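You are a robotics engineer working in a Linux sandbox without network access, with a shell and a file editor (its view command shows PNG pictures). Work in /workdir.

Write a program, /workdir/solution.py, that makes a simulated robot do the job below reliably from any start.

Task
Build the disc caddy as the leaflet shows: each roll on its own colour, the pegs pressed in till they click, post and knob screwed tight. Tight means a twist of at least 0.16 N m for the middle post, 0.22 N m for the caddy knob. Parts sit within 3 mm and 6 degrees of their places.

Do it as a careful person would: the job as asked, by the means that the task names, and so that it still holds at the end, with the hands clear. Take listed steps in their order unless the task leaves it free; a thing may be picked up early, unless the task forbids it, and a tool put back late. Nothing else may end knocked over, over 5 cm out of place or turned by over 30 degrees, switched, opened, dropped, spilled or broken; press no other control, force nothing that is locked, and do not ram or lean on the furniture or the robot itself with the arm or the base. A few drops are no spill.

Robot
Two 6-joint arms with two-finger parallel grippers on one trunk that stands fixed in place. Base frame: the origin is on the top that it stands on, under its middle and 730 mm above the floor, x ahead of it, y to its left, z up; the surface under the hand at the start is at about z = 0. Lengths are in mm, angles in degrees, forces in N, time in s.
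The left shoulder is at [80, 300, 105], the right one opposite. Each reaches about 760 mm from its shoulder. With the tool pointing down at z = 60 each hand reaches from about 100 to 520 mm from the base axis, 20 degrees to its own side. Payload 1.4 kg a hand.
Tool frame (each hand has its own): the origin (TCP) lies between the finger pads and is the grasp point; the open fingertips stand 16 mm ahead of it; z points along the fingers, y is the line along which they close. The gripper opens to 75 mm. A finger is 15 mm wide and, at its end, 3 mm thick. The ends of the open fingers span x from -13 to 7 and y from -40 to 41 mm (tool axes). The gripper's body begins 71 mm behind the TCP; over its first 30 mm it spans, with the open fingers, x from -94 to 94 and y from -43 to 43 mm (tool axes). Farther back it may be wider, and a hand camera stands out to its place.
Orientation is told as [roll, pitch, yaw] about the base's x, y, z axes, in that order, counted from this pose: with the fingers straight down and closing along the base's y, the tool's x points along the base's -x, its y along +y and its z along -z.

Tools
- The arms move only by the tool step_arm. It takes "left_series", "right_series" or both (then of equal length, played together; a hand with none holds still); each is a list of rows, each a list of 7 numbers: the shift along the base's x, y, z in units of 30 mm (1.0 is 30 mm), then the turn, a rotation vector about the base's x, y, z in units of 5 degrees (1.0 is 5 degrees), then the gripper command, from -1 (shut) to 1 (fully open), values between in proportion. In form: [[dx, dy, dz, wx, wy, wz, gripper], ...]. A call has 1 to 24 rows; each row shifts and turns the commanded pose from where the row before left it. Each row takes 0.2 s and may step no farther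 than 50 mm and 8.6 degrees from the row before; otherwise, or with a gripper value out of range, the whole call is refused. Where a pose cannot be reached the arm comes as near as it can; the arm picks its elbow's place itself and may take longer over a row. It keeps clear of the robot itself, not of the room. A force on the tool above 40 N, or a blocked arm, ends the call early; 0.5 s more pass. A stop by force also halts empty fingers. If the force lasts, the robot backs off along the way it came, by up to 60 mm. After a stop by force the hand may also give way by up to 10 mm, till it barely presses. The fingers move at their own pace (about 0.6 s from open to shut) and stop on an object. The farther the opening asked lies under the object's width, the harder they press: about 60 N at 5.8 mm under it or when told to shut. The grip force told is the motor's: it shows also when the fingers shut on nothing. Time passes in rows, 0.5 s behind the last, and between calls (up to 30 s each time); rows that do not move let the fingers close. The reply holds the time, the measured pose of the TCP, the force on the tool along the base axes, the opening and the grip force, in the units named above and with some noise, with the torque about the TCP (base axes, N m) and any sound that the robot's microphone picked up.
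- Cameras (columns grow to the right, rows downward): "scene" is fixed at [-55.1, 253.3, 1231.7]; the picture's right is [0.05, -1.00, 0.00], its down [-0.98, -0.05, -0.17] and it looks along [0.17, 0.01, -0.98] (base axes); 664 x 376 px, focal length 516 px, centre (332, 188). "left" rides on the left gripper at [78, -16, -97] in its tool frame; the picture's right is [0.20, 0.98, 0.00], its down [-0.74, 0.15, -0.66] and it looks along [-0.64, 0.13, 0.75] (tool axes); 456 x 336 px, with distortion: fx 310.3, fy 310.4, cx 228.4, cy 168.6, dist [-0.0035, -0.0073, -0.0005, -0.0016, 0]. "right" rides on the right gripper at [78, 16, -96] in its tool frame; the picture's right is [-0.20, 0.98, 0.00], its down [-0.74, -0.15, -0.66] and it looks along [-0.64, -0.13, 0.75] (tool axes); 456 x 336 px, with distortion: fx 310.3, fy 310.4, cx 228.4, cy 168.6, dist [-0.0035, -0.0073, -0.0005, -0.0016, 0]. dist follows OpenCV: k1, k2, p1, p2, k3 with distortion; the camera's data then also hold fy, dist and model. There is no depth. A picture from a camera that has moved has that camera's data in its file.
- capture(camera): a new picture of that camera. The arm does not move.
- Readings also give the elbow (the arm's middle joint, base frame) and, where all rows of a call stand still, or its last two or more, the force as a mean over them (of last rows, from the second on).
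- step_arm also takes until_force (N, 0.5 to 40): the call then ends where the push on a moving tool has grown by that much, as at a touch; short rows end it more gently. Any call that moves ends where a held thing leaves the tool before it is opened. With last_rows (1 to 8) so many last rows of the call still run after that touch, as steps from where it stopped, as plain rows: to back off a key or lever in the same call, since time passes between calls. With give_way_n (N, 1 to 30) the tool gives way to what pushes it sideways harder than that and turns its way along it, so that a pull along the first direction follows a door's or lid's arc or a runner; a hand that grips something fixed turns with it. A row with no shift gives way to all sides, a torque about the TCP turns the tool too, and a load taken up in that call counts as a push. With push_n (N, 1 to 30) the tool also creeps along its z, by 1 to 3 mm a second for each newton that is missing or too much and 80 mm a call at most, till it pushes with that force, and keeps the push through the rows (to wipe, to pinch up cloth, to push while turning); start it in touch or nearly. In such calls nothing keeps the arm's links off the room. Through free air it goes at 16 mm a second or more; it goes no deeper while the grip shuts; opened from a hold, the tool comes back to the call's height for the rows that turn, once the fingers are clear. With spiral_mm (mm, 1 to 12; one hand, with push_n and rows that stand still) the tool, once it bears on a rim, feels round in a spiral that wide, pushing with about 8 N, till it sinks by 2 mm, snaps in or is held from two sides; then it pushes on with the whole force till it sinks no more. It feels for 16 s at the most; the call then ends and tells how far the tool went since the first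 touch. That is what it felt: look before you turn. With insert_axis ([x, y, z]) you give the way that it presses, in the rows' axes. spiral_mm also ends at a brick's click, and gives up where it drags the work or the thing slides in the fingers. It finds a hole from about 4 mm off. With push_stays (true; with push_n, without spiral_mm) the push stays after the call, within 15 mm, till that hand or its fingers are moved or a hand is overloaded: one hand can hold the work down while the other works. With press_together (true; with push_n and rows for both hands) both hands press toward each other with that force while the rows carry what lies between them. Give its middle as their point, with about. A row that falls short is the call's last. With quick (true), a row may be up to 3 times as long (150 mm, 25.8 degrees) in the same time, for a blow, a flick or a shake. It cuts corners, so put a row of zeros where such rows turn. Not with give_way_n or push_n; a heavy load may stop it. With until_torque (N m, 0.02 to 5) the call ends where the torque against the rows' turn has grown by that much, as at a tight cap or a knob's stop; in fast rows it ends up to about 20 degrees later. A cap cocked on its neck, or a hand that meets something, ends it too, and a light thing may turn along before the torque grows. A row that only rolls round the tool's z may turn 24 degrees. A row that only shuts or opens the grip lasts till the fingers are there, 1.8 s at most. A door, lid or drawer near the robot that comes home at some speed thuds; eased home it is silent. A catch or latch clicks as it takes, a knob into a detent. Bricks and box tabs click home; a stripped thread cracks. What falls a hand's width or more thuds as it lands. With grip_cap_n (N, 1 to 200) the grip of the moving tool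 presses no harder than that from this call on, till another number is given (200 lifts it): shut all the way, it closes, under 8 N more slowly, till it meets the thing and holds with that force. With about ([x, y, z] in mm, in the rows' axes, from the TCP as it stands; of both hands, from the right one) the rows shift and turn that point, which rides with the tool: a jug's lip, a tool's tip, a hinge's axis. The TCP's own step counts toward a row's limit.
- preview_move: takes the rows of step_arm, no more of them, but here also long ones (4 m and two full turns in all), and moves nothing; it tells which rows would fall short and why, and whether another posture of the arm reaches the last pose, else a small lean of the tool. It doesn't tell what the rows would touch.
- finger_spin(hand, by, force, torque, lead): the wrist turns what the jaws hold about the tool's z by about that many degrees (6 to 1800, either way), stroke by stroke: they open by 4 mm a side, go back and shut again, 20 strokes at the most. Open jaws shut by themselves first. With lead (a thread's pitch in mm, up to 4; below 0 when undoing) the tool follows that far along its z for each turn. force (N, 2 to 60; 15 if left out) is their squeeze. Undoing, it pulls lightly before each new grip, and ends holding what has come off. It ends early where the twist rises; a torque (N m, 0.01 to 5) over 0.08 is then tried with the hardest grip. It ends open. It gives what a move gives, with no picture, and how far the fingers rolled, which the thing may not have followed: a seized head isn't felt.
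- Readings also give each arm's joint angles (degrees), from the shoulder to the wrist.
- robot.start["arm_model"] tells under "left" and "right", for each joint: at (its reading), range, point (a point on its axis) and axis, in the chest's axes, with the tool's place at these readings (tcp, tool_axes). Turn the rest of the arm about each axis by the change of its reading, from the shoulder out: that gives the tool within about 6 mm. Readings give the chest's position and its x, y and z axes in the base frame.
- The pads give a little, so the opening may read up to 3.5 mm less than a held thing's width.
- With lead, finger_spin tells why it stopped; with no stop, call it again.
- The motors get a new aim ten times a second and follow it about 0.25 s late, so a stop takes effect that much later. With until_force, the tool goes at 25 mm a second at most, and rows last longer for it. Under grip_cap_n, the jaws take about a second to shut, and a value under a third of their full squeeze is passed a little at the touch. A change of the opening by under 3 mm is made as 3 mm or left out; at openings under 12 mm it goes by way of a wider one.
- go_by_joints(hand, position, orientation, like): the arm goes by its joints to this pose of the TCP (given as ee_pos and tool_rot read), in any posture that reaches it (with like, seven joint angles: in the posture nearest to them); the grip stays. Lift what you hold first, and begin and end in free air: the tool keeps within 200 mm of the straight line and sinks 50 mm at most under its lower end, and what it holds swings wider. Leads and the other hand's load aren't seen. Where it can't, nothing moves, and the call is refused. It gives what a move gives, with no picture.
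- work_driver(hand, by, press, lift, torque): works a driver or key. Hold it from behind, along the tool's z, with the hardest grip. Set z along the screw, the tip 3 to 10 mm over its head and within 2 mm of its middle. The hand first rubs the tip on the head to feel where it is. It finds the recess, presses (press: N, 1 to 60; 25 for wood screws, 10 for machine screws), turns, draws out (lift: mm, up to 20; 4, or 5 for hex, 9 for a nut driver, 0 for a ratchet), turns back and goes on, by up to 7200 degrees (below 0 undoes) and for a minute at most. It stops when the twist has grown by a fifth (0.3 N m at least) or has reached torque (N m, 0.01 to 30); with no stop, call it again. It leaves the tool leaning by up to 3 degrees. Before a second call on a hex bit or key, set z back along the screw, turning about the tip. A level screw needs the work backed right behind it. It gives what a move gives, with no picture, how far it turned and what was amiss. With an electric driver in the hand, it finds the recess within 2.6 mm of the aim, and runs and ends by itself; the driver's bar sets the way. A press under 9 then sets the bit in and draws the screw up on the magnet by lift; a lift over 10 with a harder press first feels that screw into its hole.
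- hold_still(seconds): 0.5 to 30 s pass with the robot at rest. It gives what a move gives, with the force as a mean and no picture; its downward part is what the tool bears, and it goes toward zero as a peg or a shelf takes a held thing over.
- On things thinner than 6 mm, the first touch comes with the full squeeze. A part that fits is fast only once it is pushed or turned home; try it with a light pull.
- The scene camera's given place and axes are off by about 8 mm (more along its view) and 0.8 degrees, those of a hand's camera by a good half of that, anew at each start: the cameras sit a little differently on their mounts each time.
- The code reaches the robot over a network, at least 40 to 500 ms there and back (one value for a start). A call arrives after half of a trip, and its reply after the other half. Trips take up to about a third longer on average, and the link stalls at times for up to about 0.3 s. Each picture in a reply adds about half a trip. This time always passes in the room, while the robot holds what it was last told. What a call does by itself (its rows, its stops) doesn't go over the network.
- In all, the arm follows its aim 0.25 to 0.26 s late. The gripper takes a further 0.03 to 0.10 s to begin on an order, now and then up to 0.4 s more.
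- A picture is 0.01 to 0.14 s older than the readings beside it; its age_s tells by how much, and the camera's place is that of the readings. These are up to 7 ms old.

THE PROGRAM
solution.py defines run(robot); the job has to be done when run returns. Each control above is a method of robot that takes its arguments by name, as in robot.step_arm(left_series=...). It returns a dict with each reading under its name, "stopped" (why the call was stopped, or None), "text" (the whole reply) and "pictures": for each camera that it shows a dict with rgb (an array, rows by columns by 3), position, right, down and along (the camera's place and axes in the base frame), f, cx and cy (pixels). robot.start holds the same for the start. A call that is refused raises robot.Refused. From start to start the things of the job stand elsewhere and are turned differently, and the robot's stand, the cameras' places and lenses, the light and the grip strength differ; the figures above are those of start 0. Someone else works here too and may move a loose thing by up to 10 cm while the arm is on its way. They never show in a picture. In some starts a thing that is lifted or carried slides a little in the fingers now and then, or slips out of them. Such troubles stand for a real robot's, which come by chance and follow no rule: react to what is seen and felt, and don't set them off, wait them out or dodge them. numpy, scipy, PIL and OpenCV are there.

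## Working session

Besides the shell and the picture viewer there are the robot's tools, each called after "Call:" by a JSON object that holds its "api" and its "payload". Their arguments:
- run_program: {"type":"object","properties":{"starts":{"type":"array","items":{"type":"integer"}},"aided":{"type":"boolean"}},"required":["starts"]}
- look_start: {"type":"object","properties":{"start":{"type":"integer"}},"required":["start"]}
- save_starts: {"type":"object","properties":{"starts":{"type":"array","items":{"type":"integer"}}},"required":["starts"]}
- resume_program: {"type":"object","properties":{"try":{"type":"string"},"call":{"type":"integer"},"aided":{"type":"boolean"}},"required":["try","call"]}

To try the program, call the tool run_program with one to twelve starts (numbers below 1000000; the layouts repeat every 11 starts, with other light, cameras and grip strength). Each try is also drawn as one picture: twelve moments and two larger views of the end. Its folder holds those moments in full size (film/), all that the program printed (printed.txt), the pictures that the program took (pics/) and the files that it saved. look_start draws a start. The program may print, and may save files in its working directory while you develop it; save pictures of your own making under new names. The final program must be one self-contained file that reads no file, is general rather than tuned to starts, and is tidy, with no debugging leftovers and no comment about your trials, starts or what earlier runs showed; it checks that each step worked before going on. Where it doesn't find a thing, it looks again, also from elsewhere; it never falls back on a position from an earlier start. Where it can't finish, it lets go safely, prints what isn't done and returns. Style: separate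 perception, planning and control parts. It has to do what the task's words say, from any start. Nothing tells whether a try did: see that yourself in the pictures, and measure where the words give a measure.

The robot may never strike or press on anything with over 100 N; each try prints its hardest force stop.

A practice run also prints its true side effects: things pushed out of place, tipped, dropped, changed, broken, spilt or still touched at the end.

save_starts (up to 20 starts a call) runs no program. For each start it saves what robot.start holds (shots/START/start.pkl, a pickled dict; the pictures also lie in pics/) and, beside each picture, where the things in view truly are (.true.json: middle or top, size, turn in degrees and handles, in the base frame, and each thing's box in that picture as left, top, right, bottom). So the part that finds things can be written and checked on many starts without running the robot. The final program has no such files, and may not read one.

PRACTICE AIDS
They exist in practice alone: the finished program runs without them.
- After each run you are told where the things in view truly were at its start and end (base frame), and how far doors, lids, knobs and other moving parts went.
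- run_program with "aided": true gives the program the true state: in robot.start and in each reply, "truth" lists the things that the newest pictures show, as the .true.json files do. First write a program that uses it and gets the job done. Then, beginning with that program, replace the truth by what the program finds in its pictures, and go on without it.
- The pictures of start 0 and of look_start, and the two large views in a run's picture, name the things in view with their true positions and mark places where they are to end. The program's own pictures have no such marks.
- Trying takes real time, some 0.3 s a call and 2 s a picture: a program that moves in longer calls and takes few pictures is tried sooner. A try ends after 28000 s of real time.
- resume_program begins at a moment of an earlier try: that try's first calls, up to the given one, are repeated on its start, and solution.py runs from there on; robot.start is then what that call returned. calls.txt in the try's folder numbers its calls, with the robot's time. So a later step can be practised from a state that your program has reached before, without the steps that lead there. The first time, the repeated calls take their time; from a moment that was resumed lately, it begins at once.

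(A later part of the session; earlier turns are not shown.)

```bash
cd /workdir && grep -v "  settle" runs/016_start1/notes.txt | cut -c1-200 | sed 's/  */ /g'
```

```text
[1 p0 t288] ===== green roll
[1 p0 t288] pitch merits green roll [34.46 37.5 27.5 -1. -1. ]
[5 p1 t295] locate green roll [-0.37 0.8 0.9 ] 0.97 172 0.62
[8 p2 t298] locate green roll [-1.28 2.9 2.84] 0.91 343 0.46
[8 p2 t298] grasp miss [-3.18 3.39 2.07] [-0.01 0.24 -0. ]
[11 p3 t301] locate green roll [-1.23 0.2 3.21] 0.9 326 0.47
[11 p3 t301] grasp miss [-1.25 -0.63 0.86] [-0.14 -0.01 0.1 ]
[13 p3 t304] opening 49.0 19.5 held [-1.39 -0.09 45.83] [-1.18 1.2 47.42]
[18 p4 t312] held green roll [ 0.08 -0.31 1.37 0.26 0.1 -0. ] 0.95 253
[18 p4 t312] base [-1.12 0.95 -0.9 -0.07 0.11 -0.17] 0.87 212
[18 p4 t312] align miss [ -2.77 0.16 -39.03] [0.22 0.62 0.03]
[20 p5 t314] held green roll [ 0.03 -0.07 -0.02 0.15 0.05 0. ] 0.94 252
[20 p5 t314] base [ 0.07 -0.78 -0.32 -0. 0.28 -0.15] 0.89 231
[20 p5 t314] align miss [ 0.38 0.2 -1.41] [0.3 0.22 0.03]
[23 p5 t317] settled 0.30364630881073956 [ 0.19 0.23 15.4 1. ]
[24 p5 t318] down [-0.63 0.6 7.46] [ 0.6 -0.5 -0.1] 49.0
[25 p5 t319] down [0.19 0.1 1.45] [0.2 0.7 0.3] 49.0
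[26 p5 t320] down [ 0.01 -0.01 0.25] [2.5 0.1 3.6] 49.0
[27 p5 t322] down [ 0.11 0.09 -0.03] [ 3.2 -0.3 6.6] 49.0
[30 p6 t323] base [ 0.06 0.14 -0.3 -0.27 0.36 0.01] 0.91 173
[30 p6 t323] seated [-0.26 0.09 0.52 0.37 -0.04 0. ] 0.9073033707865169
[30 p6 t323] ===== blue roll
[30 p6 t323] pitch merits blue roll [31.23 31.8 29.45 26.44 31.63]
[34 p7 t330] locate blue roll [-1.42 1.18 0.15] 0.94 162 0.71
[37 p8 t334] locate blue roll [-0.3 0.23 -0.57] 0.95 344 0.53
[37 p8 t334] grasp miss [-0.66 1.17 -1.09] [-0.09 -0.05 0.21]
[41 p8 t339] opening 49.0 18.8 held [ 4.9 -0.36 46.83] [ 4.86 0.64 46.94]
[46 p9 t347] held blue roll [-0.05 -0.4 0.01 0.35 -0.11 -0.01] 0.95 264
[46 p9 t347] base [ 0.34 0.41 -0.45 -0.02 0.25 0.19] 0.89 398
[46 p9 t347] align miss [ 2.29 -0.49 -41.76] [0.47 0.59 0.35]
[48 p10 t349] held blue roll [ 0.04 -0.02 -0.06 0.05 -0.02 -0. ] 0.94 264
[48 p10 t349] base [ 0.38 -0.24 -0.5 0.04 0.22 -0.25] 0.84 488
[48 p10 t349] align miss [ 0.79 0.56 -8.18] [ 0.44 -0.09 0.13]
[55 p10 t356] ! step_arm ['stops so far: 1, the hardest at 43 N', 'stopped in row 1 (left hand): the force on the tool passed its limit at 43 N (the readings are from after the stop); the commanded 
[56 p10 t356] ! step_arm ['stops so far: 1, the hardest at 43 N']
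[56 p10 t356] settled 0.4001176131730694 [-0.23 -0.32 23.94 1. ]
[57 p10 t358] ! step_arm ['stops so far: 1, the hardest at 43 N']
[57 p10 t358] down [ 0.78 -1.94 21.1 ] [-5. 5.9 22.9] 49.0
[58 p10 t360] ! step_arm ['stops so far: 2, the hardest at 43 N', 'stopped in row 5 (left hand): the force on the tool passed its limit at 43 N (the readings are from after the stop); the commanded 
[58 p10 t360] down [-3.34 -3.82 22.41] [-2.4 0.2 3.3] 49.0
[59 p10 t361] ! step_arm ['stops so far: 2, the hardest at 43 N']
[59 p10 t361] down [-1.72 -3.93 19.94] [-6.5 5. 23.3] 49.0
[60 p10 t363] ! step_arm ['stops so far: 3, the hardest at 45 N', 'stopped in row 5 (left hand): the force on the tool passed its limit at 45 N (the readings are from after the stop); the commanded 
[60 p10 t363] down [-6.83 -3.54 22.07] [-2.7 0.5 3.4] 49.0
[61 p10 t364] ! step_arm ['stops so far: 3, the hardest at 45 N']
[62 p10 t365] ! step_arm ['stops so far: 3, the hardest at 45 N']
[63 p11 t365] base [ 0.12 0.33 -0.62 0.11 0.16 0.09] 0.82 462
[63 p11 t365] seated [ 0.64 1. 2.39 2.67 -2.07 0.01] 0.4732142857142857
[63 p11 t365] ===== pink roll
[63 p11 t365] pitch merits pink roll [-1. 28.5 -1. -1. -1. ]
[64 p11 t367] ! step_arm ['stops so far: 3, the hardest at 45 N']
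[65 p11 t369] ! step_arm ['stops so far: 3, the hardest at 45 N']
[66 p11 t372] ! step_arm ['stops so far: 3, the hardest at 45 N']
[67 p12 t372] locate pink roll [-1.04 2.91 0.48] 0.92 158 0.66
[68 p12 t373] ! step_arm ['stops so far: 3, the hardest at 45 N']
[69 p12 t375] ! step_arm ['stops so far: 3, the hardest at 45 N']
[70 p13 t375] locate pink roll [-1.06 1.53 1.22] 0.88 316 0.48
[70 p13 t375] grasp miss [-1.22 2.6 0.06] [0.38 0.46 0.25]
[71 p13 t376] ! step_arm ['stops so far: 3, the hardest at 45 N']
[72 p13 t377] ! step_arm ['stops so far: 3, the hardest at 45 N']
[73 p13 t378] ! step_arm ['stops so far: 3, the hardest at 45 N']
[74 p13 t380] ! step_arm ['stops so far: 3, the hardest at 45 N']
[74 p13 t380] opening 49.2 18.0 held [-0.84 -0.16 44.5 ] [-1.04 0.18 45.52]
[75 p13 t381] ! step_arm ['stops so far: 3, the hardest at 45 N']
[76 p13 t384] ! step_arm ['stops so far: 3, the hardest at 45 N']
[77 p13 t387] ! step_arm ['stops so far: 3, the hardest at 45 N']
[78 p13 t389] ! step_arm ['stops so far: 3, the hardest at 45 N']
[79 p14 t389] held pink roll [-1.06 -0.19 0.58 0.08 0. 0. ] 0.9 239
[79 p14 t389] base [-1.29 -0.25 -0.2 0. 0.22 0.2 ] 0.82 380
[79 p14 t389] align miss [ -2.28 -0.64 -40.14] [ 0.09 0.45 -0.21]
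[80 p14 t391] ! step_arm ['stops so far: 3, the hardest at 45 N']
[81 p15 t391] held pink roll [-0.14 -0.02 0.16 0.01 -0.07 0. ] 0.87 233
[81 p15 t391] base [ 0.07 -1.38 -0.82 -0.01 0.31 -0.32] 0.83 430
[81 p15 t391] align miss [ -4.74 0.37 -16.79] [0.39 2.32 0.2 ]
[82 p15 t392] ! step_arm ['stops so far: 3, the hardest at 45 N']
[83 p15 t393] ! step_arm ['stops so far: 4, the hardest at 45 N', 'stopped in row 2 (left hand): the force on the tool passed its limit at 41 N (the readings are from after the stop); the commanded 
[84 p15 t394] ! step_arm ['stops so far: 4, the hardest at 45 N']
[85 p15 t395] ! step_arm ['stops so far: 4, the hardest at 45 N']
[86 p15 t396] ! step_arm ['stops so far: 5, the hardest at 45 N', 'stopped in row 2 (left hand): the force on the tool passed its limit at 45 N (the readings are from after the stop); the commanded 
[87 p15 t398] ! step_arm ['stops so far: 5, the hardest at 45 N']
[88 p15 t398] ! step_arm ['stops so far: 5, the hardest at 45 N']
[89 p15 t400] ! step_arm ['stops so far: 6, the hardest at 45 N', 'stopped in row 2 (left hand): the force on the tool passed its limit at 43 N (the readings are from after the stop); the commanded 
[89 p15 t400] settled 5.50447326041358 [ 5.19 -1.54 32.89 1. ]
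[90 p15 t402] ! step_arm ['stops so far: 6, the hardest at 45 N']
[90 p15 t402] down [ 5.31 -2.64 29.58] [-4.3 1.8 25.5] 49.0
[91 p15 t403] ! step_arm ['stops so far: 7, the hardest at 45 N', 'stopped in row 4 (left hand): the force on the tool passed its limit at 45 N (the readings are from after the stop); the commanded 
[91 p15 t403] down [ 6.75 -2.82 31.82] [-3.1 0.5 2.7] 49.2
[92 p15 t405] ! step_arm ['stops so far: 7, the hardest at 45 N']
[92 p15 t405] down [ 6.58 -2.88 27.69] [-7.5 0.9 29.3] 49.0
[93 p15 t406] ! step_arm ['stops so far: 8, the hardest at 46 N', 'stopped in row 4 (left hand): the force on the tool passed its limit at 46 N (the readings are from after the stop); the commanded 
[93 p15 t406] down [ 7.8 -3.97 31.53] [-3.4 0.7 4. ] 49.0
[94 p15 t407] ! step_arm ['stops so far: 8, the hardest at 46 N']
[95 p15 t408] ! step_arm ['stops so far: 8, the hardest at 46 N']
[96 p16 t408] base [ 0.35 0.3 -0.1 -0.02 0.19 0.09] 0.82 443
[96 p16 t408] seated [-1.41 0.63 3.89 0.32 0.8 0. ] 0.4820359281437126
[96 p16 t408] ===== white roll
[96 p16 t408] pitch merits white roll [35.1 36.75 28.95 26.83 34.19]
[97 p16 t410] ! step_arm ['stops so far: 8, the hardest at 46 N']
[98 p16 t412] ! step_arm ['stops so far: 8, the hardest at 46 N']
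[99 p16 t414] ! step_arm ['stops so far: 8, the hardest at 46 N']
[100 p17 t414] locate white roll [ 1.63 -2.23 0.02] 1.0 26 0.26
[101 p17 t415] ! step_arm ['stops so far: 8, the hardest at 46 N']
[102 p17 t418] ! step_arm ['stops so far: 8, the hardest at 46 N']
[103 p18 t418] locate white roll [-2.45 1.24 1.96] 0.9 326 0.46
[103 p18 t418] grasp miss [-4.02 1.79 3.53] [-0.16 0.18 -0.1 ]
[104 p18 t419] ! step_arm ['stops so far: 8, the hardest at 46 N']
[105 p18 t420] ! step_arm ['stops so far: 8, the hardest at 46 N']
[106 p18 t420] ! step_arm ['stops so far: 8, the hardest at 46 N']
[107 p19 t420] locate white roll [-0.41 0.23 1.99] 0.91 330 0.49
[107 p19 t420] grasp miss [-1.47 0.59 -1.01] [0.34 0.04 0.08]
[108 p19 t421] ! step_arm ['stops so far: 8, the hardest at 46 N']
[109 p19 t423] ! step_arm ['stops so far: 8, the hardest at 46 N']
[109 p19 t423] opening 49.0 19.0 held [ 4.81 -0.01 45.94] [ 2.92 -0.62 44.65]
[110 p19 t424] ! step_arm ['stops so far: 8, the hardest at 46 N']
[111 p19 t427] ! step_arm ['stops so far: 8, the hardest at 46 N']
[112 p19 t429] ! step_arm ['stops so far: 8, the hardest at 46 N']
[113 p19 t431] ! step_arm ['stops so far: 8, the hardest at 46 N']
[114 p20 t431] held white roll [-1.41 -0.51 -1.7 0.58 -0.44 -0.01] 0.93 249
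[114 p20 t431] base [ 0.62 0.55 -0.47 -0.22 0.13 0.25] 0.87 179
[114 p20 t431] align miss [ 0.18 2.17 -44.02] [ 0.84 -0.34 0.03]
[115 p20 t433] ! step_arm ['stops so far: 8, the hardest at 46 N']
[116 p21 t433] held white roll [ 0.05 -0.15 -0.14 0.24 -0.06 -0. ] 0.88 238
[116 p21 t433] base [ 0.51 -0.32 -0.45 -0.21 0.04 -0.09] 0.89 149
[116 p21 t433] align miss [ 2.01 1.19 -2.99] [ 0.6 -0.69 0. ]
[117 p21 t434] ! step_arm ['stops so far: 8, the hardest at 46 N']
[118 p21 t435] ! step_arm ['stops so far: 8, the hardest at 46 N']
[118 p21 t435] settled 0.5856889734742308 [-0.46 0.36 15.03 1. ]
[119 p21 t436] ! step_arm ['stops so far: 8, the hardest at 46 N']
[119 p21 t436] down [ 0.9 -0.55 5.61] [ 0. -0.5 0.6] 48.9
[120 p21 t438] ! step_arm ['stops so far: 8, the hardest at 46 N']
[120 p21 t438] down [ 0.62 -1.54 0.64] [-0.1 1.2 4.5] 49.0
[121 p21 t439] ! step_arm ['stops so far: 8, the hardest at 46 N']
[121 p21 t439] down [ 1.29 -1.12 0.96] [-0.8 -0.5 2.1] 48.9
[122 p21 t440] ! step_arm ['stops so far: 8, the hardest at 46 N']
[122 p21 t440] down [ 0.43 -1.3 0.57] [ 2.5 -0.8 9.9] 48.9
[123 p21 t441] ! step_arm ['stops so far: 8, the hardest at 46 N']
[124 p21 t442] ! step_arm ['stops so far: 8, the hardest at 46 N']
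[125 p22 t442] base [ 0.28 -0.14 -0.73 -0.18 0.04 0.07] 0.85 112
[125 p22 t442] seated [ 0.62 -0.56 0.97 0.21 0.23 0. ] 0.9006622516556292
[125 p22 t442] ===== yellow roll
[125 p22 t442] pitch merits yellow roll [33.3 33.48 30.09 -1. -1. ]
[126 p22 t444] ! step_arm ['stops so far: 8, the hardest at 46 N']
[127 p22 t446] ! step_arm ['stops so far: 8, the hardest at 46 N']
[128 p22 t448] ! step_arm ['stops so far: 8, the hardest at 46 N']
[129 p23 t448] locate yellow roll [ 0.09 -1.37 0.43] 0.95 160 0.7
[130 p23 t450] ! step_arm ['stops so far: 8, the hardest at 46 N']
[131 p23 t452] ! step_arm ['stops so far: 8, the hardest at 46 N']
[132 p24 t452] locate yellow roll [-1.59 1.17 0.48] 0.88 326 0.49
[132 p24 t452] grasp miss [-2.19 0.58 1.33] [-0.02 0.03 -0.12]
[133 p24 t453] ! step_arm ['stops so far: 8, the hardest at 46 N']
[134 p24 t454] ! step_arm ['stops so far: 8, the hardest at 46 N']
[135 p24 t455] ! step_arm ['stops so far: 8, the hardest at 46 N']
[136 p24 t457] ! step_arm ['stops so far: 8, the hardest at 46 N']
[136 p24 t457] opening 49.0 18.5 held [ 5.36 0.55 47.25] [ 5.8 1.22 47.4 ]
[137 p24 t458] ! step_arm ['stops so far: 8, the hardest at 46 N']
[138 p24 t460] ! step_arm ['stops so far: 8, the hardest at 46 N']
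[139 p24 t462] ! step_arm ['stops so far: 8, the hardest at 46 N']
[140 p24 t464] ! step_arm ['stops so far: 8, the hardest at 46 N']
[141 p25 t464] held yellow roll [ 0.86 -0.23 -0.14 0.24 0.11 -0. ] 0.95 269
[141 p25 t464] base [ 0.38 0.5 -1.3 0.23 0.1 0.01] 0.86 121
[141 p25 t464] align miss [ 0.98 0.4 -43.82] [ 0.47 0.47 -0.33]
[142 p25 t466] ! step_arm ['stops so far: 8, the hardest at 46 N']
[143 p26 t466] held yellow roll [ 0.03 -0.11 -0.07 0.16 0.03 -0. ] 0.93 264
[143 p26 t466] base [-0.39 -0.45 -0.83 0.07 0.08 -0.18] 0.87 118
[143 p26 t466] align miss [ 0.21 0.02 -4.04] [0.27 0.33 0.13]
[144 p26 t467] ! step_arm ['stops so far: 8, the hardest at 46 N']
[145 p26 t468] ! step_arm ['stops so far: 8, the hardest at 46 N']
[146 p26 t469] ! step_arm ['stops so far: 8, the hardest at 46 N']
[147 p26 t470] ! step_arm ['stops so far: 8, the hardest at 46 N']
[148 p26 t471] ! step_arm ['stops so far: 8, the hardest at 46 N']
[148 p26 t471] settled 0.5227064407947167 [-0.16 -0.5 16.64 1. ]
[149 p26 t472] ! step_arm ['stops so far: 8, the hardest at 46 N']
[149 p26 t472] down [ 0.46 -0.75 7.19] [0.1 0. 3.3] 49.0
[150 p26 t473] ! step_arm ['stops so far: 8, the hardest at 46 N']
[150 p26 t473] down [ 0.85 -0.48 0.79] [ 0. -0.8 0.5] 49.0
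[151 p26 t474] ! step_arm ['stops so far: 8, the hardest at 46 N']
[151 p26 t474] down [ 0.2 -0.95 0.41] [ 2.2 -0.3 3.6] 49.0
[152 p26 t476] ! step_arm ['stops so far: 8, the hardest at 46 N']
[152 p26 t476] down [ 0.3 -1.13 0.23] [0.3 0.4 5.3] 49.0
[153 p26 t477] ! step_arm ['stops so far: 8, the hardest at 46 N']
[154 p26 t478] ! step_arm ['stops so far: 8, the hardest at 46 N']
[155 p27 t478] base [-0.15 -0.1 -1.12 0.25 -0.05 0.41] 0.83 103
[155 p27 t478] seated [ 0.22 -0.55 0.89 -0.14 0.48 -0. ] 0.9038461538461539
[156 p27 t480] ! step_arm ['stops so far: 8, the hardest at 46 N']
[157 p27 t481] ! step_arm ['stops so far: 8, the hardest at 46 N']
[157 p27 t481] CHECKPOINT rolls call 157
[157 p27 t481] real 151.40964555740356 cpu 7.54260666
```

```bash
cd /workdir && ls && wc -l src/* && cat mk.sh bk.sh devlog.py && cat x3.py
```

```text
__pycache__
bak
bk.sh
dev.py
devba.py
devlog.py
explib.py
m1.py
m2.py
m3.py
m4.py
mk.sh
mont.py
old
pics
runs
shots
show.py
solution.py
src
start0
t10.py
t11.py
t12.py
t13.py
t14.py
t15.py
t16.py
t17.py
t18.py
t19.py
t20.py
t21.py
t22.py
t4.py
t5.py
t6.py
t7.py
t8.py
t9.py
tmp
x1.py
x2.py
x3.py
   14 src/00_head.py
  222 src/10_geometry.py
  234 src/20_vision.py
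   87 src/25_search.py
  160 src/30_models.py
   55 src/33_room.py
  199 src/35_world.py
  219 src/50_planning.py
  115 src/60_control.py
  102 src/70_job.py
 1407 total
#!/bin/bash
# usage: mk.sh [extra files...]  -> solution.py
cd /workdir; cat src/*.py "$@" > solution.py; python -m py_compile solution.py
#!/bin/bash
d=bak/$(date +%d_%H%M)_$1; mkdir -p $d; cp -r src *.py $d/; echo $d


# ---- development log (not part of the final program)
import pickle as _pk, traceback as _tb, time as _time
LOG = []
NOTES = open('notes.txt', 'w')
def note(*a):
    with np.printoptions(precision=2, suppress=True, linewidth=200):
        print(f'[{_Proxy.calls} p{_Proxy.pics} t{_Proxy.t:.0f}]', *a, file=NOTES, flush=True)
class _Proxy:
    calls = 0; pics = 0; t = 0
    def __init__(s, r): s._r = r
    def __getattr__(s, n):
        a = getattr(s._r, n)
        if not callable(a) or isinstance(a, type): return a
        def f(**k):
            _Proxy.calls += 1
            r = a(**k); _Proxy.t = r.get('time', _Proxy.t)
            if n == 'capture': _Proxy.pics += 1
            LOG.append(dict(kind=n, n=_Proxy.calls, pic=_Proxy.pics, args=k, r={x: y for x, y in r.items() if x != 'pictures'},
                            meta={c: {x: y for x, y in p.items() if x != 'rgb'} for c, p in (r.get('pictures') or {}).items()}))
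            ex = [l for l in r.get('text', '').split('\n') if l and not l.startswith(('left_', 'right_', 'chest', 'time', 'left joints', 'right joints'))]
            if n != 'capture' and (ex or r.get('stopped')): note('  !', n, ex)
            return r
        return f
_look = Arm.look
def _logged_look(self):
    v = _look(self); v.index = _Proxy.pics
    LOG.append(dict(kind='view', pic=v.index, side=self.side, angles=v.angles, pose=v.pose.copy(), opening=self.opening, mount=self.model.mount, errors=self.model.errors))
    return v
Arm.look = _logged_look
_fit_pose = fit_pose
def fit_pose(view, shape, pose, *a, **k):
    f = _fit_pose(view, shape, pose, *a, **k)
    names = {id(x.shape): x.name for x in [POST, PEG, LID, COLLAR, KNOB, *ROLLS.values()]}; names[id(BASE_SHAPE)] = 'base'; names[id(RACK_SHAPE)] = 'rack'
    if hasattr(view, 'index') and id(shape) in names:
        LOG.append(dict(kind='fit', pic=view.index, name=names[id(shape)], cam=view.pose.copy(), prior=pose.copy(), pose=f.pose.copy(), support=f.support, count=f.count))
    return f
_run = run
def run(robot):
    t0 = _time.time()
    try: _run(_Proxy(robot))
    except Exception: note(_tb.format_exc()); print(_tb.format_exc()[-700:])
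    finally:
        note('real', _time.time() - t0, 'cpu', _time.process_time())
        _pk.dump((robot.start, LOG), open('log.pkl', 'wb'))
def checkpoint(job, name, **extra):
    robots = [a.robot for a in job.arms]; readings = [a.reading for a in job.arms]
    for a in job.arms: a.robot = None; a.reading = {k: v for k, v in a.reading.items() if k != 'pictures'}
    class P(_pk.Pickler):
        def persistent_id(s, o): return o.__name__ if isinstance(o, type) and globals().get(o.__name__) is o and o.__module__ == Job.__module__ else None
    with open(f'ck_{name}.pkl', 'wb') as f: P(f).dump((job, extra))
    for a, r, d in zip(job.arms, robots, readings): a.robot = r; a.reading = d
    note('CHECKPOINT', name, 'call', _Proxy.calls)
def restore(robot, run, name):
    class U(_pk.Unpickler):
        def persistent_load(s, n): return globals()[n]
    job, extra = U(open(f'/workdir/runs/{run}/ck_{name}.pkl', 'rb')).load()
    kinds = {k.name: k for k in [POST, PEG, LID, COLLAR, KNOB, *ROLLS.values()]}
    for p in job.world.parts: p.kind = kinds[p.kind.name]; p.shape = p.kind.shape
    job.world.base.shape = BASE_SHAPE; job.world.rack.shape = RACK_SHAPE
    for a in job.arms: a.robot = robot; a.reading = robot.start
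    return job, extra
def run(robot):
    job,x=restore(robot,'014_start1','snug'); L,R=job.arms; w=job.world
    L.set_jaws(44); w.post.mounted=True; w.set_base(w.base.pose)
    for part in w.rolls.values():
        note('=====',part.kind.name)
        seat=carry(w.base.pose,part.seat)
        pitch=job.planner(L,part).best_pitch(part.kind,part.position,seat)
        held=job.pick(L,part,pitch)
        held,base,yaw=job.bring(L,part,held,pitch)
        def st(tag): note(tag,(inverse(base@pose_of(part.seat))@L.tool@held)[:3,3],L.read('ft_force'),L.opening)
        for gap in (7,2,-1,-4):
            L.glide(job.aim(L,part,held,base,yaw,gap),8,rest=1); st('down')
        L.glide(raised(L.tool,0.5)); L.set_jaws(64); part.mounted=True; w.set_base(w.base.pose)
        v=L.look(); b=w.locate_base(v); f=fit_pose(v,part.shape,b@pose_of(part.seat),[3,3,3,2,2,.01],w.things(part)); note('seated',difference(inverse(b)@f.pose,pose_of(part.seat)),f.support)
    job.go(L,job.planner(L).above(L.tool,hand_points(75)))
    checkpoint(job,'rolls')
```

```bash
cd /workdir && cat src/00_head.py src/10_geometry.py src/30_models.py src/33_room.py
```

```text
"""Build the disc caddy: post, five rolls, ten pegs, lid, collar, knob."""

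import copy
import functools
import itertools
import math
from dataclasses import dataclass, field

import cv2
import numpy as np
from scipy.optimize import least_squares
from scipy.spatial.transform import Rotation


# ======================================================================================
# Geometry and kinematics (mm, degrees; a pose is a 4 x 4 matrix)
# ======================================================================================

UP = np.array([0.0, 0.0, 1.0])
TOOL_DOWN = np.diag([-1.0, 1.0, -1.0])
JOINT_RANGE = np.array([[-148, 173], [-88, 118], [2, 175], [-88, 88], [2, 178], [-118, 118]], float)
UPPER_ARM, FOREARM, WRIST = 264.0, np.array([245.0, 0.0, 60.0]), 74.0
WRIST_TO_TCP = np.array([-44.05, 0.0, -166.3])


def rot_x(angle):
    c, s = math.cos(math.radians(angle)), math.sin(math.radians(angle))
    return np.array([[1, 0, 0], [0, c, -s], [0, s, c]])


def rot_y(angle):
    c, s = math.cos(math.radians(angle)), math.sin(math.radians(angle))
    return np.array([[c, 0, s], [0, 1, 0], [-s, 0, c]])


def rot_z(angle):
    c, s = math.cos(math.radians(angle)), math.sin(math.radians(angle))
    return np.array([[c, -s, 0], [s, c, 0], [0, 0, 1]])


def turn(rotvec):
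    return cv2.Rodrigues(np.radians(np.asarray(rotvec, float)))[0]


def turn_vector(rotation):
    return Rotation.from_matrix(rotation).as_rotvec(degrees=True)


def pose_of(position=(0, 0, 0), rotation=None):
    pose = np.eye(4)
    pose[:3, 3] = position
    if rotation is not None:
        pose[:3, :3] = rotation
    return pose


def inverse(pose):
    return pose_of(-pose[:3, :3].T @ pose[:3, 3], pose[:3, :3].T)


def carry(pose, points):
    return np.asarray(points, float) @ pose[:3, :3].T + pose[:3, 3]


def shifted(pose, shift):
    return pose_of(pose[:3, 3] + shift, pose[:3, :3])


def raised(pose, height):
    return shifted(pose, height * UP)


def nudged(pose, step):
    """The pose shifted by step[:3] and turned about its own origin by step[3:]."""
    return pose_of(pose[:3, 3] + step[:3], turn(step[3:]) @ pose[:3, :3])


def difference(pose, origin):
    """The step for which nudged(origin, step) is pose."""
    return np.r_[pose[:3, 3] - origin[:3, 3], turn_vector(pose[:3, :3] @ origin[:3, :3].T)]


def swung(pose, centre, rotation):
    """The pose turned about a point."""
    return pose_of(centre + rotation @ (pose[:3, 3] - centre), rotation @ pose[:3, :3])


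def length(vector):
    return float(np.linalg.norm(vector))


def unit(vectors):
    vectors = np.asarray(vectors, float)
    return vectors / np.maximum(np.linalg.norm(vectors, axis=-1, keepdims=True), 1e-9)


def heading(vector):
    return math.degrees(math.atan2(vector[1], vector[0]))


def polar(radius, angle):
    return radius * rot_z(angle)[:, 0]


def lean_of(pose):
    """The angle between the z axis of a pose and the vertical."""
    return math.degrees(math.acos(np.clip(pose[2, 2], -1, 1)))


def tool_pose(position, yaw, pitch=0.0):
    """A tool that closes level, faces along yaw, and whose fingers point ahead by pitch."""
    return pose_of(position, rot_z(yaw) @ rot_y(-pitch) @ TOOL_DOWN)


class Chain:
    """The nominal kinematics of one arm."""

    def __init__(self, side):
        self.sign = 1.0 if side == "left" else -1.0
        self.foot = np.array([60.0, 300.0 * self.sign, 105.0])

    def frames(self, q):
        """The tool pose, a point on each joint's axis, and the axes."""
        s = self.sign
        r1 = rot_z(-s * q[0])
        r4 = r1 @ rot_y(q[1] + q[2] + q[3] - 180)
        r5 = r4 @ rot_x(s * (q[4] - 90))
        r6 = r5 @ rot_z(s * q[5])
        shoulder = self.foot + 20 * r1[:, 0]
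        elbow = shoulder + r1 @ rot_y(q[1])[:, 2] * UPPER_ARM
        wrist = elbow + r1 @ rot_y(q[1] + q[2] - 90) @ FOREARM
        hub = wrist - WRIST * r4[:, 2]
        points = np.array([self.foot, shoulder, elbow, wrist, hub, hub])
        axes = np.array([-s * UP, r1[:, 1], r1[:, 1], r1[:, 1], s * r4[:, 0], s * r5[:, 2]])
        return pose_of(hub + r6 @ WRIST_TO_TCP, r6 @ TOOL_DOWN), points, axes

    def forward(self, q):
        return self.frames(q)[0]

    def inverse(self, pose):
        """The joint angles for a tool pose (limits not checked), or None if it is too far."""
        r6 = pose[:3, :3] @ TOOL_DOWN
        hub = pose[:3, 3] - r6 @ WRIST_TO_TCP - self.foot
        swing = heading(hub)
        m = rot_z(-swing) @ r6
        pitch = math.degrees(math.atan2(m[0, 2], m[2, 2]))
        roll = -math.degrees(math.asin(np.clip(m[1, 2], -1, 1)))
        spin = math.degrees(math.atan2(m[1, 0], m[1, 1]))
        out, _, up = rot_z(-swing) @ hub + WRIST * rot_y(pitch)[:, 2] - [20, 0, 0]
        fore = length(FOREARM)
        cosine = (out ** 2 + up ** 2 - UPPER_ARM ** 2 - fore ** 2) / (2 * UPPER_ARM * fore)
        if abs(cosine) > 1:
            return None
        bend = math.acos(cosine)
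        q2 = math.degrees(math.atan2(out, up) - math.atan2(fore * math.sin(bend), UPPER_ARM + fore * cosine))
        q3 = math.degrees(bend + math.atan2(FOREARM[2], FOREARM[0]))
        s = self.sign
        return np.array([-s * swing, q2, q3, pitch + 180 - q2 - q3, 90 + s * roll, s * spin])

    def jacobian(self, q):
        """The tool's shift (mm) and turn (degrees) for one degree of each joint."""
        pose, points, axes = self.frames(q)
        return np.vstack([np.radians(np.cross(axes, pose[:3, 3] - points)).T, axes.T])

    def weight_torques(self, q):
        """Roughly what the arm's own weight asks of each joint, in N m."""
        pose, points, axes = self.frames(q)
        torques = np.zeros(6)
        masses = [(1.4, (points[1] + points[2]) / 2, 2), (1.0, (points[2] + points[3]) / 2, 3),
                  (0.4, points[3], 3), (0.4, points[4], 4), (0.9, carry(pose, [-30, 0, -95]), 6)]
        for mass, centre, count in masses:
            lever = centre - points[:count]
            torques[:count] += 0.00981 * mass * (axes[:count, 1] * lever[:, 0] - axes[:count, 0] * lever[:, 1])
        return torques


def joint_margin(q):
    """How far the joints are from their ends and the elbow from being stretched, in degrees."""
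    if q is None:
        return -90.0
    return float(min((q - JOINT_RANGE[:, 0]).min(), (JOINT_RANGE[:, 1] - q).min(), (q[2] - 30) / 2))


class ArmModel:
    """Where tool and camera truly are at given joint readings: offsets, sag, play and the camera's mount."""

    ERROR_SPREAD = np.r_[np.full(6, 2.5), 0.2, 0.2, 1.0, 1.0, 0.2, 0.5]

    def __init__(self, chain, mount, errors=np.zeros(12)):
        self.chain, self.mount, self.errors = chain, mount, errors

    def joint_errors(self, q):
        torques = self.chain.weight_torques(q)
        sag, play = self.errors[6:10] * torques[1:5], self.errors[10:] * np.tanh(torques[4:] / 0.04)
        return self.errors[:6] + np.r_[0, sag, 0] + np.r_[np.zeros(4), play]

    def tool(self, q):
        return self.chain.forward(q + self.joint_errors(q))

    def camera(self, q):
        return self.tool(q) @ self.mount

    def angles(self, tool):
        """The readings at which the tool truly has this pose, or None."""
        q = self.chain.inverse(tool)
        return None if q is None else q - self.joint_errors(q - self.joint_errors(q))

    def margin(self, tool):
        return joint_margin(self.angles(tool))

    def bearing(self, point):
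        return heading(point - self.chain.foot)

    def calibrated(self, sightings):
        """The model that best explains (readings, pose of one level thing as the camera saw it) pairs.

        Also gives that thing's pose and each sighting's misfit in units of its expected noise."""
        def model_of(x):
            return ArmModel(self.chain, pose_of(x[12:15], turn(x[15:18])) @ self.mount, x[:12])

        def level_pose(x):
            return pose_of(x[18:21], rot_z(x[21]))

        def misfits(x):
            model, pose = model_of(x), level_pose(x)
            return np.array([difference(model.camera(q) @ seen, pose) for q, seen in sightings]) / noise

        noise = np.array([0.7, 0.7, 0.4, 0.14, 0.14, 0.25])
        spread = np.r_[self.ERROR_SPREAD, np.full(3, 0.4), np.full(3, 0.3)]
        first = self.camera(sightings[0][0]) @ sightings[0][1]
        guess = np.r_[self.errors, np.zeros(6), first[:2, 3], 0, heading(first[:3, 0])]
        x = least_squares(lambda x: np.r_[misfits(x).ravel(), x[:18] / spread, x[20] / 0.5],
                          guess, loss="soft_l1", f_scale=1.5, max_nfev=40).x
        return model_of(x), level_pose(x), abs(misfits(x)).max(1)


# ======================================================================================
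# The shapes of the hand and of the kit (origin at the foot of a thing, z up)
# ======================================================================================

# The robot's camera mast and the arms' feet, as cylinders (x, y, radius, top)
ROBOT_CYLINDERS = [(0, 0, 45, 900), (60, 300, 55, 145), (60, -300, 55, 145)]
UPPER_ARM_RADIUS = 38.0
FULL_OPENING = 75.0
PAD = np.array([-1.0, 0.0, 10.0])
# z, least x, greatest x, and the inner and outer face measured from half the opening
FINGER_LEVELS = [(16.2, -4.5, 6.4, 0.1, 2.9), (2.9, -16.6, 6.4, 0.1, 5.2), (-10.8, -29.3, 6.5, 1.0, 7.6),
                 (-28.0, -45.2, 6.6, 2.1, 14.7), (-45.0, -94.0, 7.0, 2.5, 24.0), (-71.0, -94.0, 7.0, 2.5, 24.0)]
# The ranges of x, y and z of the gripper's body, its camera and the wrist
HAND_BOXES = [((-94, 7), (-43, 43), (-101, -66)), ((62, 102), (-30, 30), (-120, -92)),
              ((-80, 62), (-30, 30), (-140, -108)), ((-140, -10), (-32, 32), (-195, -140))]


def finger_sections(opening):
    """The fingers as 2 x 2 x 2 arrays of corners, tips first."""
    return [np.array([[[(x, side * (opening / 2 + y), level[0]) for y in level[3:]] for x in level[1:3]]
                      for level in pair])
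            for pair in zip(FINGER_LEVELS, FINGER_LEVELS[1:]) for side in (-1, 1)]


def hand_sections(opening):
    boxes = [np.array(list(itertools.product(*box)), float).reshape(2, 2, 2, 3) for box in HAND_BOXES]
    return finger_sections(opening) + boxes


@functools.lru_cache
def hand_points(opening):
    """Points all over the surface of the hand."""
    points = []
    for corners in hand_sections(opening):
        sizes = [np.linalg.norm(np.diff(corners, axis=axis), axis=-1).max() for axis in range(3)]
        blends = [np.linspace([1, 0], [0, 1], int(size / 9) + 2) for size in sizes]
        grid = np.einsum("ai,bj,ck,ijkd->abcd", *blends, corners)
        skin = np.ones(grid.shape[:3], bool)
        skin[1:-1, 1:-1, 1:-1] = False
        points.append(grid[skin])
    return np.vstack(points)


def finger_shape(opening):
    """The outline of the dark fingers' ends, without their outer rear corners, which are cut away."""
    ends = [corners.reshape(8, 3)[[0, 2, 3, 4, 6, 7]] for corners in finger_sections(opening)[:6]]
    spans = [(3.5, 99), (-10, 2.3), (-27, -11.5)]
    return Shape([Piece(end, tuple(unit([1, 0.9, 0.7])), spans[k // 2]) for k, end in enumerate(ends)])


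COLOURS = {"green": (80, 140, 95), "blue": (80, 120, 180), "pink": (190, 135, 140),
           "white": (190, 195, 205), "yellow": (190, 170, 60)}
TONES = {"green": (4.8, -0.36, 0.11), "blue": (4.85, -0.29, -0.4), "pink": (4.95, 0.25, 0.13),
         "white": (5.2, -0.03, -0.02), "yellow": (4.95, 0.1, 0.68),
         "walnut top": (4.1, 0.15, 0.19), "walnut side": (3.45, 0.29, 0.48),
         "brass top": (4.7, 0.19, 0.85), "brass side": (3.95, 0.38, 1.3), "bore": (3.2, 0.35, 0.7),
         "band": (3.95, 0.26, 0.53), "beech": (4.35, 0.22, 0.45), "under the lid": (4.65, 0.07, 0.15)}

BASE_TOP, SOCKET_TOP, STUD_TOP = 22.0, 34.9, 36.0
POCKETS = {colour: polar(57.8, 72 * k) for k, colour in enumerate(COLOURS)}
SOCKETS = [polar(88.0, 72 * k + side * 15.92) for k in range(5) for side in (-1, 1)]
RACK_HOLES = [np.array([40.0 * k, 24.0 * side, 8.0]) for k in range(-2, 3) for side in (-1, 1)]


def base_shape():
    pieces = [turned_piece([(105.25, 0), (105.25, 21.15)], contrast=unit([1, 0.8, 0.4]), span=(18, 99))]
    from_brass = unit([-0.7, -0.7, 0.5])
    pieces.append(turned_piece([(3.45, BASE_TOP), (3.45, STUD_TOP)], contrast=from_brass))
    for colour, centre in POCKETS.items():
        to_wood = unit(np.subtract((60, 45, 45), COLOURS[colour]))
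        pieces.append(turned_piece([(28.25, 26.2), (28.25, 26.65)], centre, contrast=to_wood))
    for centre in SOCKETS:
        pieces.append(turned_piece([(5.07, SOCKET_TOP)], centre, contrast=unit([1, 0.8, 0.1])))
        pieces.append(turned_piece([(6.75, BASE_TOP), (6.75, SOCKET_TOP)], centre, contrast=from_brass))
    sockets = [(x, y, 6.75, BASE_TOP, SOCKET_TOP) for x, y, _ in SOCKETS]
    return Shape(pieces, [(0, 0, 104, 0, 20.5), *sockets], [(0, 0, 106, 0, 27)])


def base_probe(filled):
    """The colours round the base: its pockets, or the tops of the rolls that stand in them."""
    return Probe.of([pair for colour, centre in POCKETS.items() for pair in rim_pairs(
        *((25, 70) if colour in filled else (28, 26)), range(0, 360, 45), TONES[colour], 7, centre)])


BASE_SHAPE = base_shape()
BASE_EDGE = Probe.of(rim_pairs(105, 21, range(0, 360, 12), TONES["walnut top"], 7))
RACK_SHAPE = Shape([Piece(np.array([(x, y, 18.0) for x in (-100.2, 100.2) for y in (-42.1, 42.1)]))],
                   [(x, 0, 42, 0, 17) for x in (-58, -20, 20, 58)])


@dataclass
class Kind:
    """What a sort of part looks like, how it is taken, and how far above its seat it meets the caddy."""
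    name: str
    shape: Shape
    probe: Probe
    grip_height: float
    grip_width: float
    squeeze: float
    pitches: tuple
    entry: float

    @property
    def height(self):
        return max(cylinder[4] for cylinder in self.shape.cylinders)


def roll_kind(colour):
    top, side = TONES[colour], np.subtract(TONES[colour], (0.6, 0, 0))
    shape = Shape([turned_piece([(25, 0), (25, 48)])] + [turned_piece([(25, z)]) for z in (17, 31, 48)],
                  [(0, 0, 25, 0, 48)])
    probe = Probe.of(side_pairs(25, (8, 39), side, 4) + rim_pairs(25, 48, range(60, 301, 30), top, 5)
                     + seam_pairs(25, 24, 39, TONES["band"]) + seam_pairs(25, 39, 24, side)
                     + seam_pairs(25, 9, 24, side))
    return Kind(colour + " roll", shape, probe, 36, 50, 20, (8, 0, 16, 24, 32), 13)


ROLLS = {colour: roll_kind(colour) for colour in COLOURS}
POST = Kind(
    "post",
    Shape([turned_piece([(13.8, 0.7), (13.8, 92.3)]), turned_piece([(13.8, 16.5)]),
           turned_piece([(4, 92), (4, 142.2), (2.8, 143.7)])],
          [(0, 0, 13.8, 0, 92), (0, 0, 4, 92, 143)]),
    Probe.of(side_pairs(14, range(22, 90, 12), TONES["walnut side"], 4) + side_pairs(14, (7,), TONES["brass side"], 4)
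             + seam_pairs(14, 7, 22, TONES["brass side"]) + seam_pairs(14, 22, 7, TONES["walnut side"])
             + side_pairs(4, (108, 124), TONES["brass side"], 4)),
    76, 28, 200, (0, 8, 16, 24, 32), 14)
PEG = Kind(
    "peg",
    Shape([turned_piece([(6, 10)] + [(6 * math.cos(a), 75 + 6 * math.sin(a)) for a in np.linspace(0, 1.5, 6)])],
          [(0, 0, 4.8, 0, 10), (0, 0, 6, 10, 76), (0, 0, 3, 76, 80)]),
    Probe.of(side_pairs(6, range(18, 76, 8), TONES["beech"], 2.5)
             + [((0, y, 78), (-5, 2 * y, 84), TONES["beech"]) for y in (-2, 0, 2)]),
    62, 12, 200, (0, 8, 16, 24), 10)
LID = Kind(
    "lid",
    Shape([turned_piece([(103.7, 0), (103.7, 5)]), turned_piece([(20, 5), (20, 26)]), turned_piece([(20, 26)]),
           turned_piece([(4.5, 26)])], [(0, 0, 20, 5, 26)], [(0, 0, 104, 0, 5)]),
    Probe.of(rim_pairs(104, 4, range(0, 360, 24), TONES["under the lid"], 7)
             + rim_pairs(20, 26, range(90, 271, 30), TONES["beech"], 5)
             + [(polar(30, a) + 4 * UP, polar(20, a) + 15 * UP, TONES["under the lid"]) for a in range(-60, 61, 20)]),
    16, 40, 200, (20, 24, 16, 28), 49)
COLLAR = Kind(
    "collar",
    Shape([turned_piece([(13, 0), (13, 15.5)]), turned_piece([(4.4, 16)])], [(0, 0, 13, 0, 16)]),
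    Probe.of(side_pairs(13, (4, 10), TONES["brass side"], 3) + rim_pairs(13, 16, range(90, 271, 45), TONES["brass top"], 4)
             + [(polar(13, a) + 6 * UP, polar(19, a), TONES["brass side"]) for a in (-40, 0, 40)]
             + [((0, 0, 16), (0, y, 16), TONES["bore"]) for y in (-9, 9)]),
    11, 26, 200, (20, 24, 16, 28), 23)
KNOB = Kind(
    "knob",
    Shape([turned_piece([(11.7, 0), (11.7, 16)]),
           turned_piece([(16.5, 16), (17.9, 21), (17.8, 29), (13, 34.5), (5, 37)])],
          [(0, 0, 11.7, 0, 16), (0, 0, 16.5, 16, 30), (0, 0, 8, 30, 35.5)]),
    Probe.of(side_pairs(18, (20, 26), TONES["walnut side"], 4) + side_pairs(12, (3,), TONES["walnut side"], 4)
             + [(polar(9, a) + 35 * UP, polar(24, a) + 32 * UP, TONES["walnut top"]) for a in range(100, 261, 40)]
             + [(polar(12, a) + 5 * UP, polar(19, a), TONES["walnut side"]) for a in (-40, 0, 40)]),
    25, 36, 200, (20, 24, 16, 28), 7)


# ======================================================================================
# Perception: the walls beside the table and the leaflets behind the kit
# ======================================================================================

TABLE_LOW, TABLE_HIGH = (-40.0, -620.0), (620.0, 900.0)
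WALL_BEYOND_TABLE = 15.0
LEAFLET_LEAN, LEAFLET_TOP = 0.55, 290.0


def ground_map(view, xs, ys):
    """For a grid on the table: where the view shows it, where it shows wood, and where paper."""
    points = np.stack(np.broadcast_arrays(xs[:, None], ys[None], 0.0), -1)
    pixels = view.project(points)
    seen = view.shows(pixels) & (view.local(points)[..., 2] > 40)
    light, _, yellow = np.moveaxis(view.tones(pixels), -1, 0)
    return np.array([seen, seen & (yellow > 0.26), seen & (yellow < 0.26) & (light > 4.3)])


class Room:
    """What the arms have to keep off, apart from the things on the table."""

    def __init__(self, overview):
        self.left, self.right = (sign * self.wall_distance(overview, sign) for sign in (1, -1))
        self.ys = np.arange(TABLE_LOW[1], TABLE_HIGH[1], 5.0)
        self.leaflet_foot = np.full(len(self.ys), 2000.0)

    @staticmethod
    def wall_distance(overview, sign):
        """Where the table ends on one side. A wall may stand there."""
        distances = np.arange(380.0, 1100.0, 5.0)
        seen, wood, _ = ground_map(overview, np.arange(-40.0, 600.0, 8.0), sign * distances).sum(1)
        table = np.flatnonzero(wood >= 6)
        if len(table) == 0 or seen[table[-1] + 1:table[-1] + 17].sum() < 500:
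            return 2000.0
        return distances[table[-1]] + WALL_BEYOND_TABLE

    def add_leaflets(self, views, cylinders):
        """Note where the table gives way to large sheets that are none of the known things."""
        xs = np.arange(250.0, 720.0, 5.0)
        seen, wood, paper = sum(ground_map(view, xs, self.ys).astype(int) for view in views)
        sheet = (paper > 0) & (wood < 0.4 * seen) & (self.ys < self.left - 30) & (self.ys > self.right + 30)
        for x, y, radius, _ in cylinders:
            sheet &= np.hypot(xs[:, None] - x, self.ys - y) > radius + 6
        sheet = cv2.morphologyEx(cv2.medianBlur(sheet.astype(np.uint8), 7), cv2.MORPH_OPEN, np.ones((5, 21)))
        foot = np.where(sheet.any(0), xs[sheet.argmax(0)], 2000.0)
        foot = cv2.erode(foot[None], np.ones((1, 9)))[0]
        self.leaflet_foot = np.minimum(self.leaflet_foot, foot)

    def clearance(self, points):
        x, y, z = points.T
        ahead = np.interp(y, self.ys, self.leaflet_foot) + LEAFLET_LEAN * z - x
        leaflet = np.maximum(ahead / math.hypot(1, LEAFLET_LEAN), z - LEAFLET_TOP)
        return float(min(leaflet.min(), self.left - y.max(), y.min() - self.right))
```

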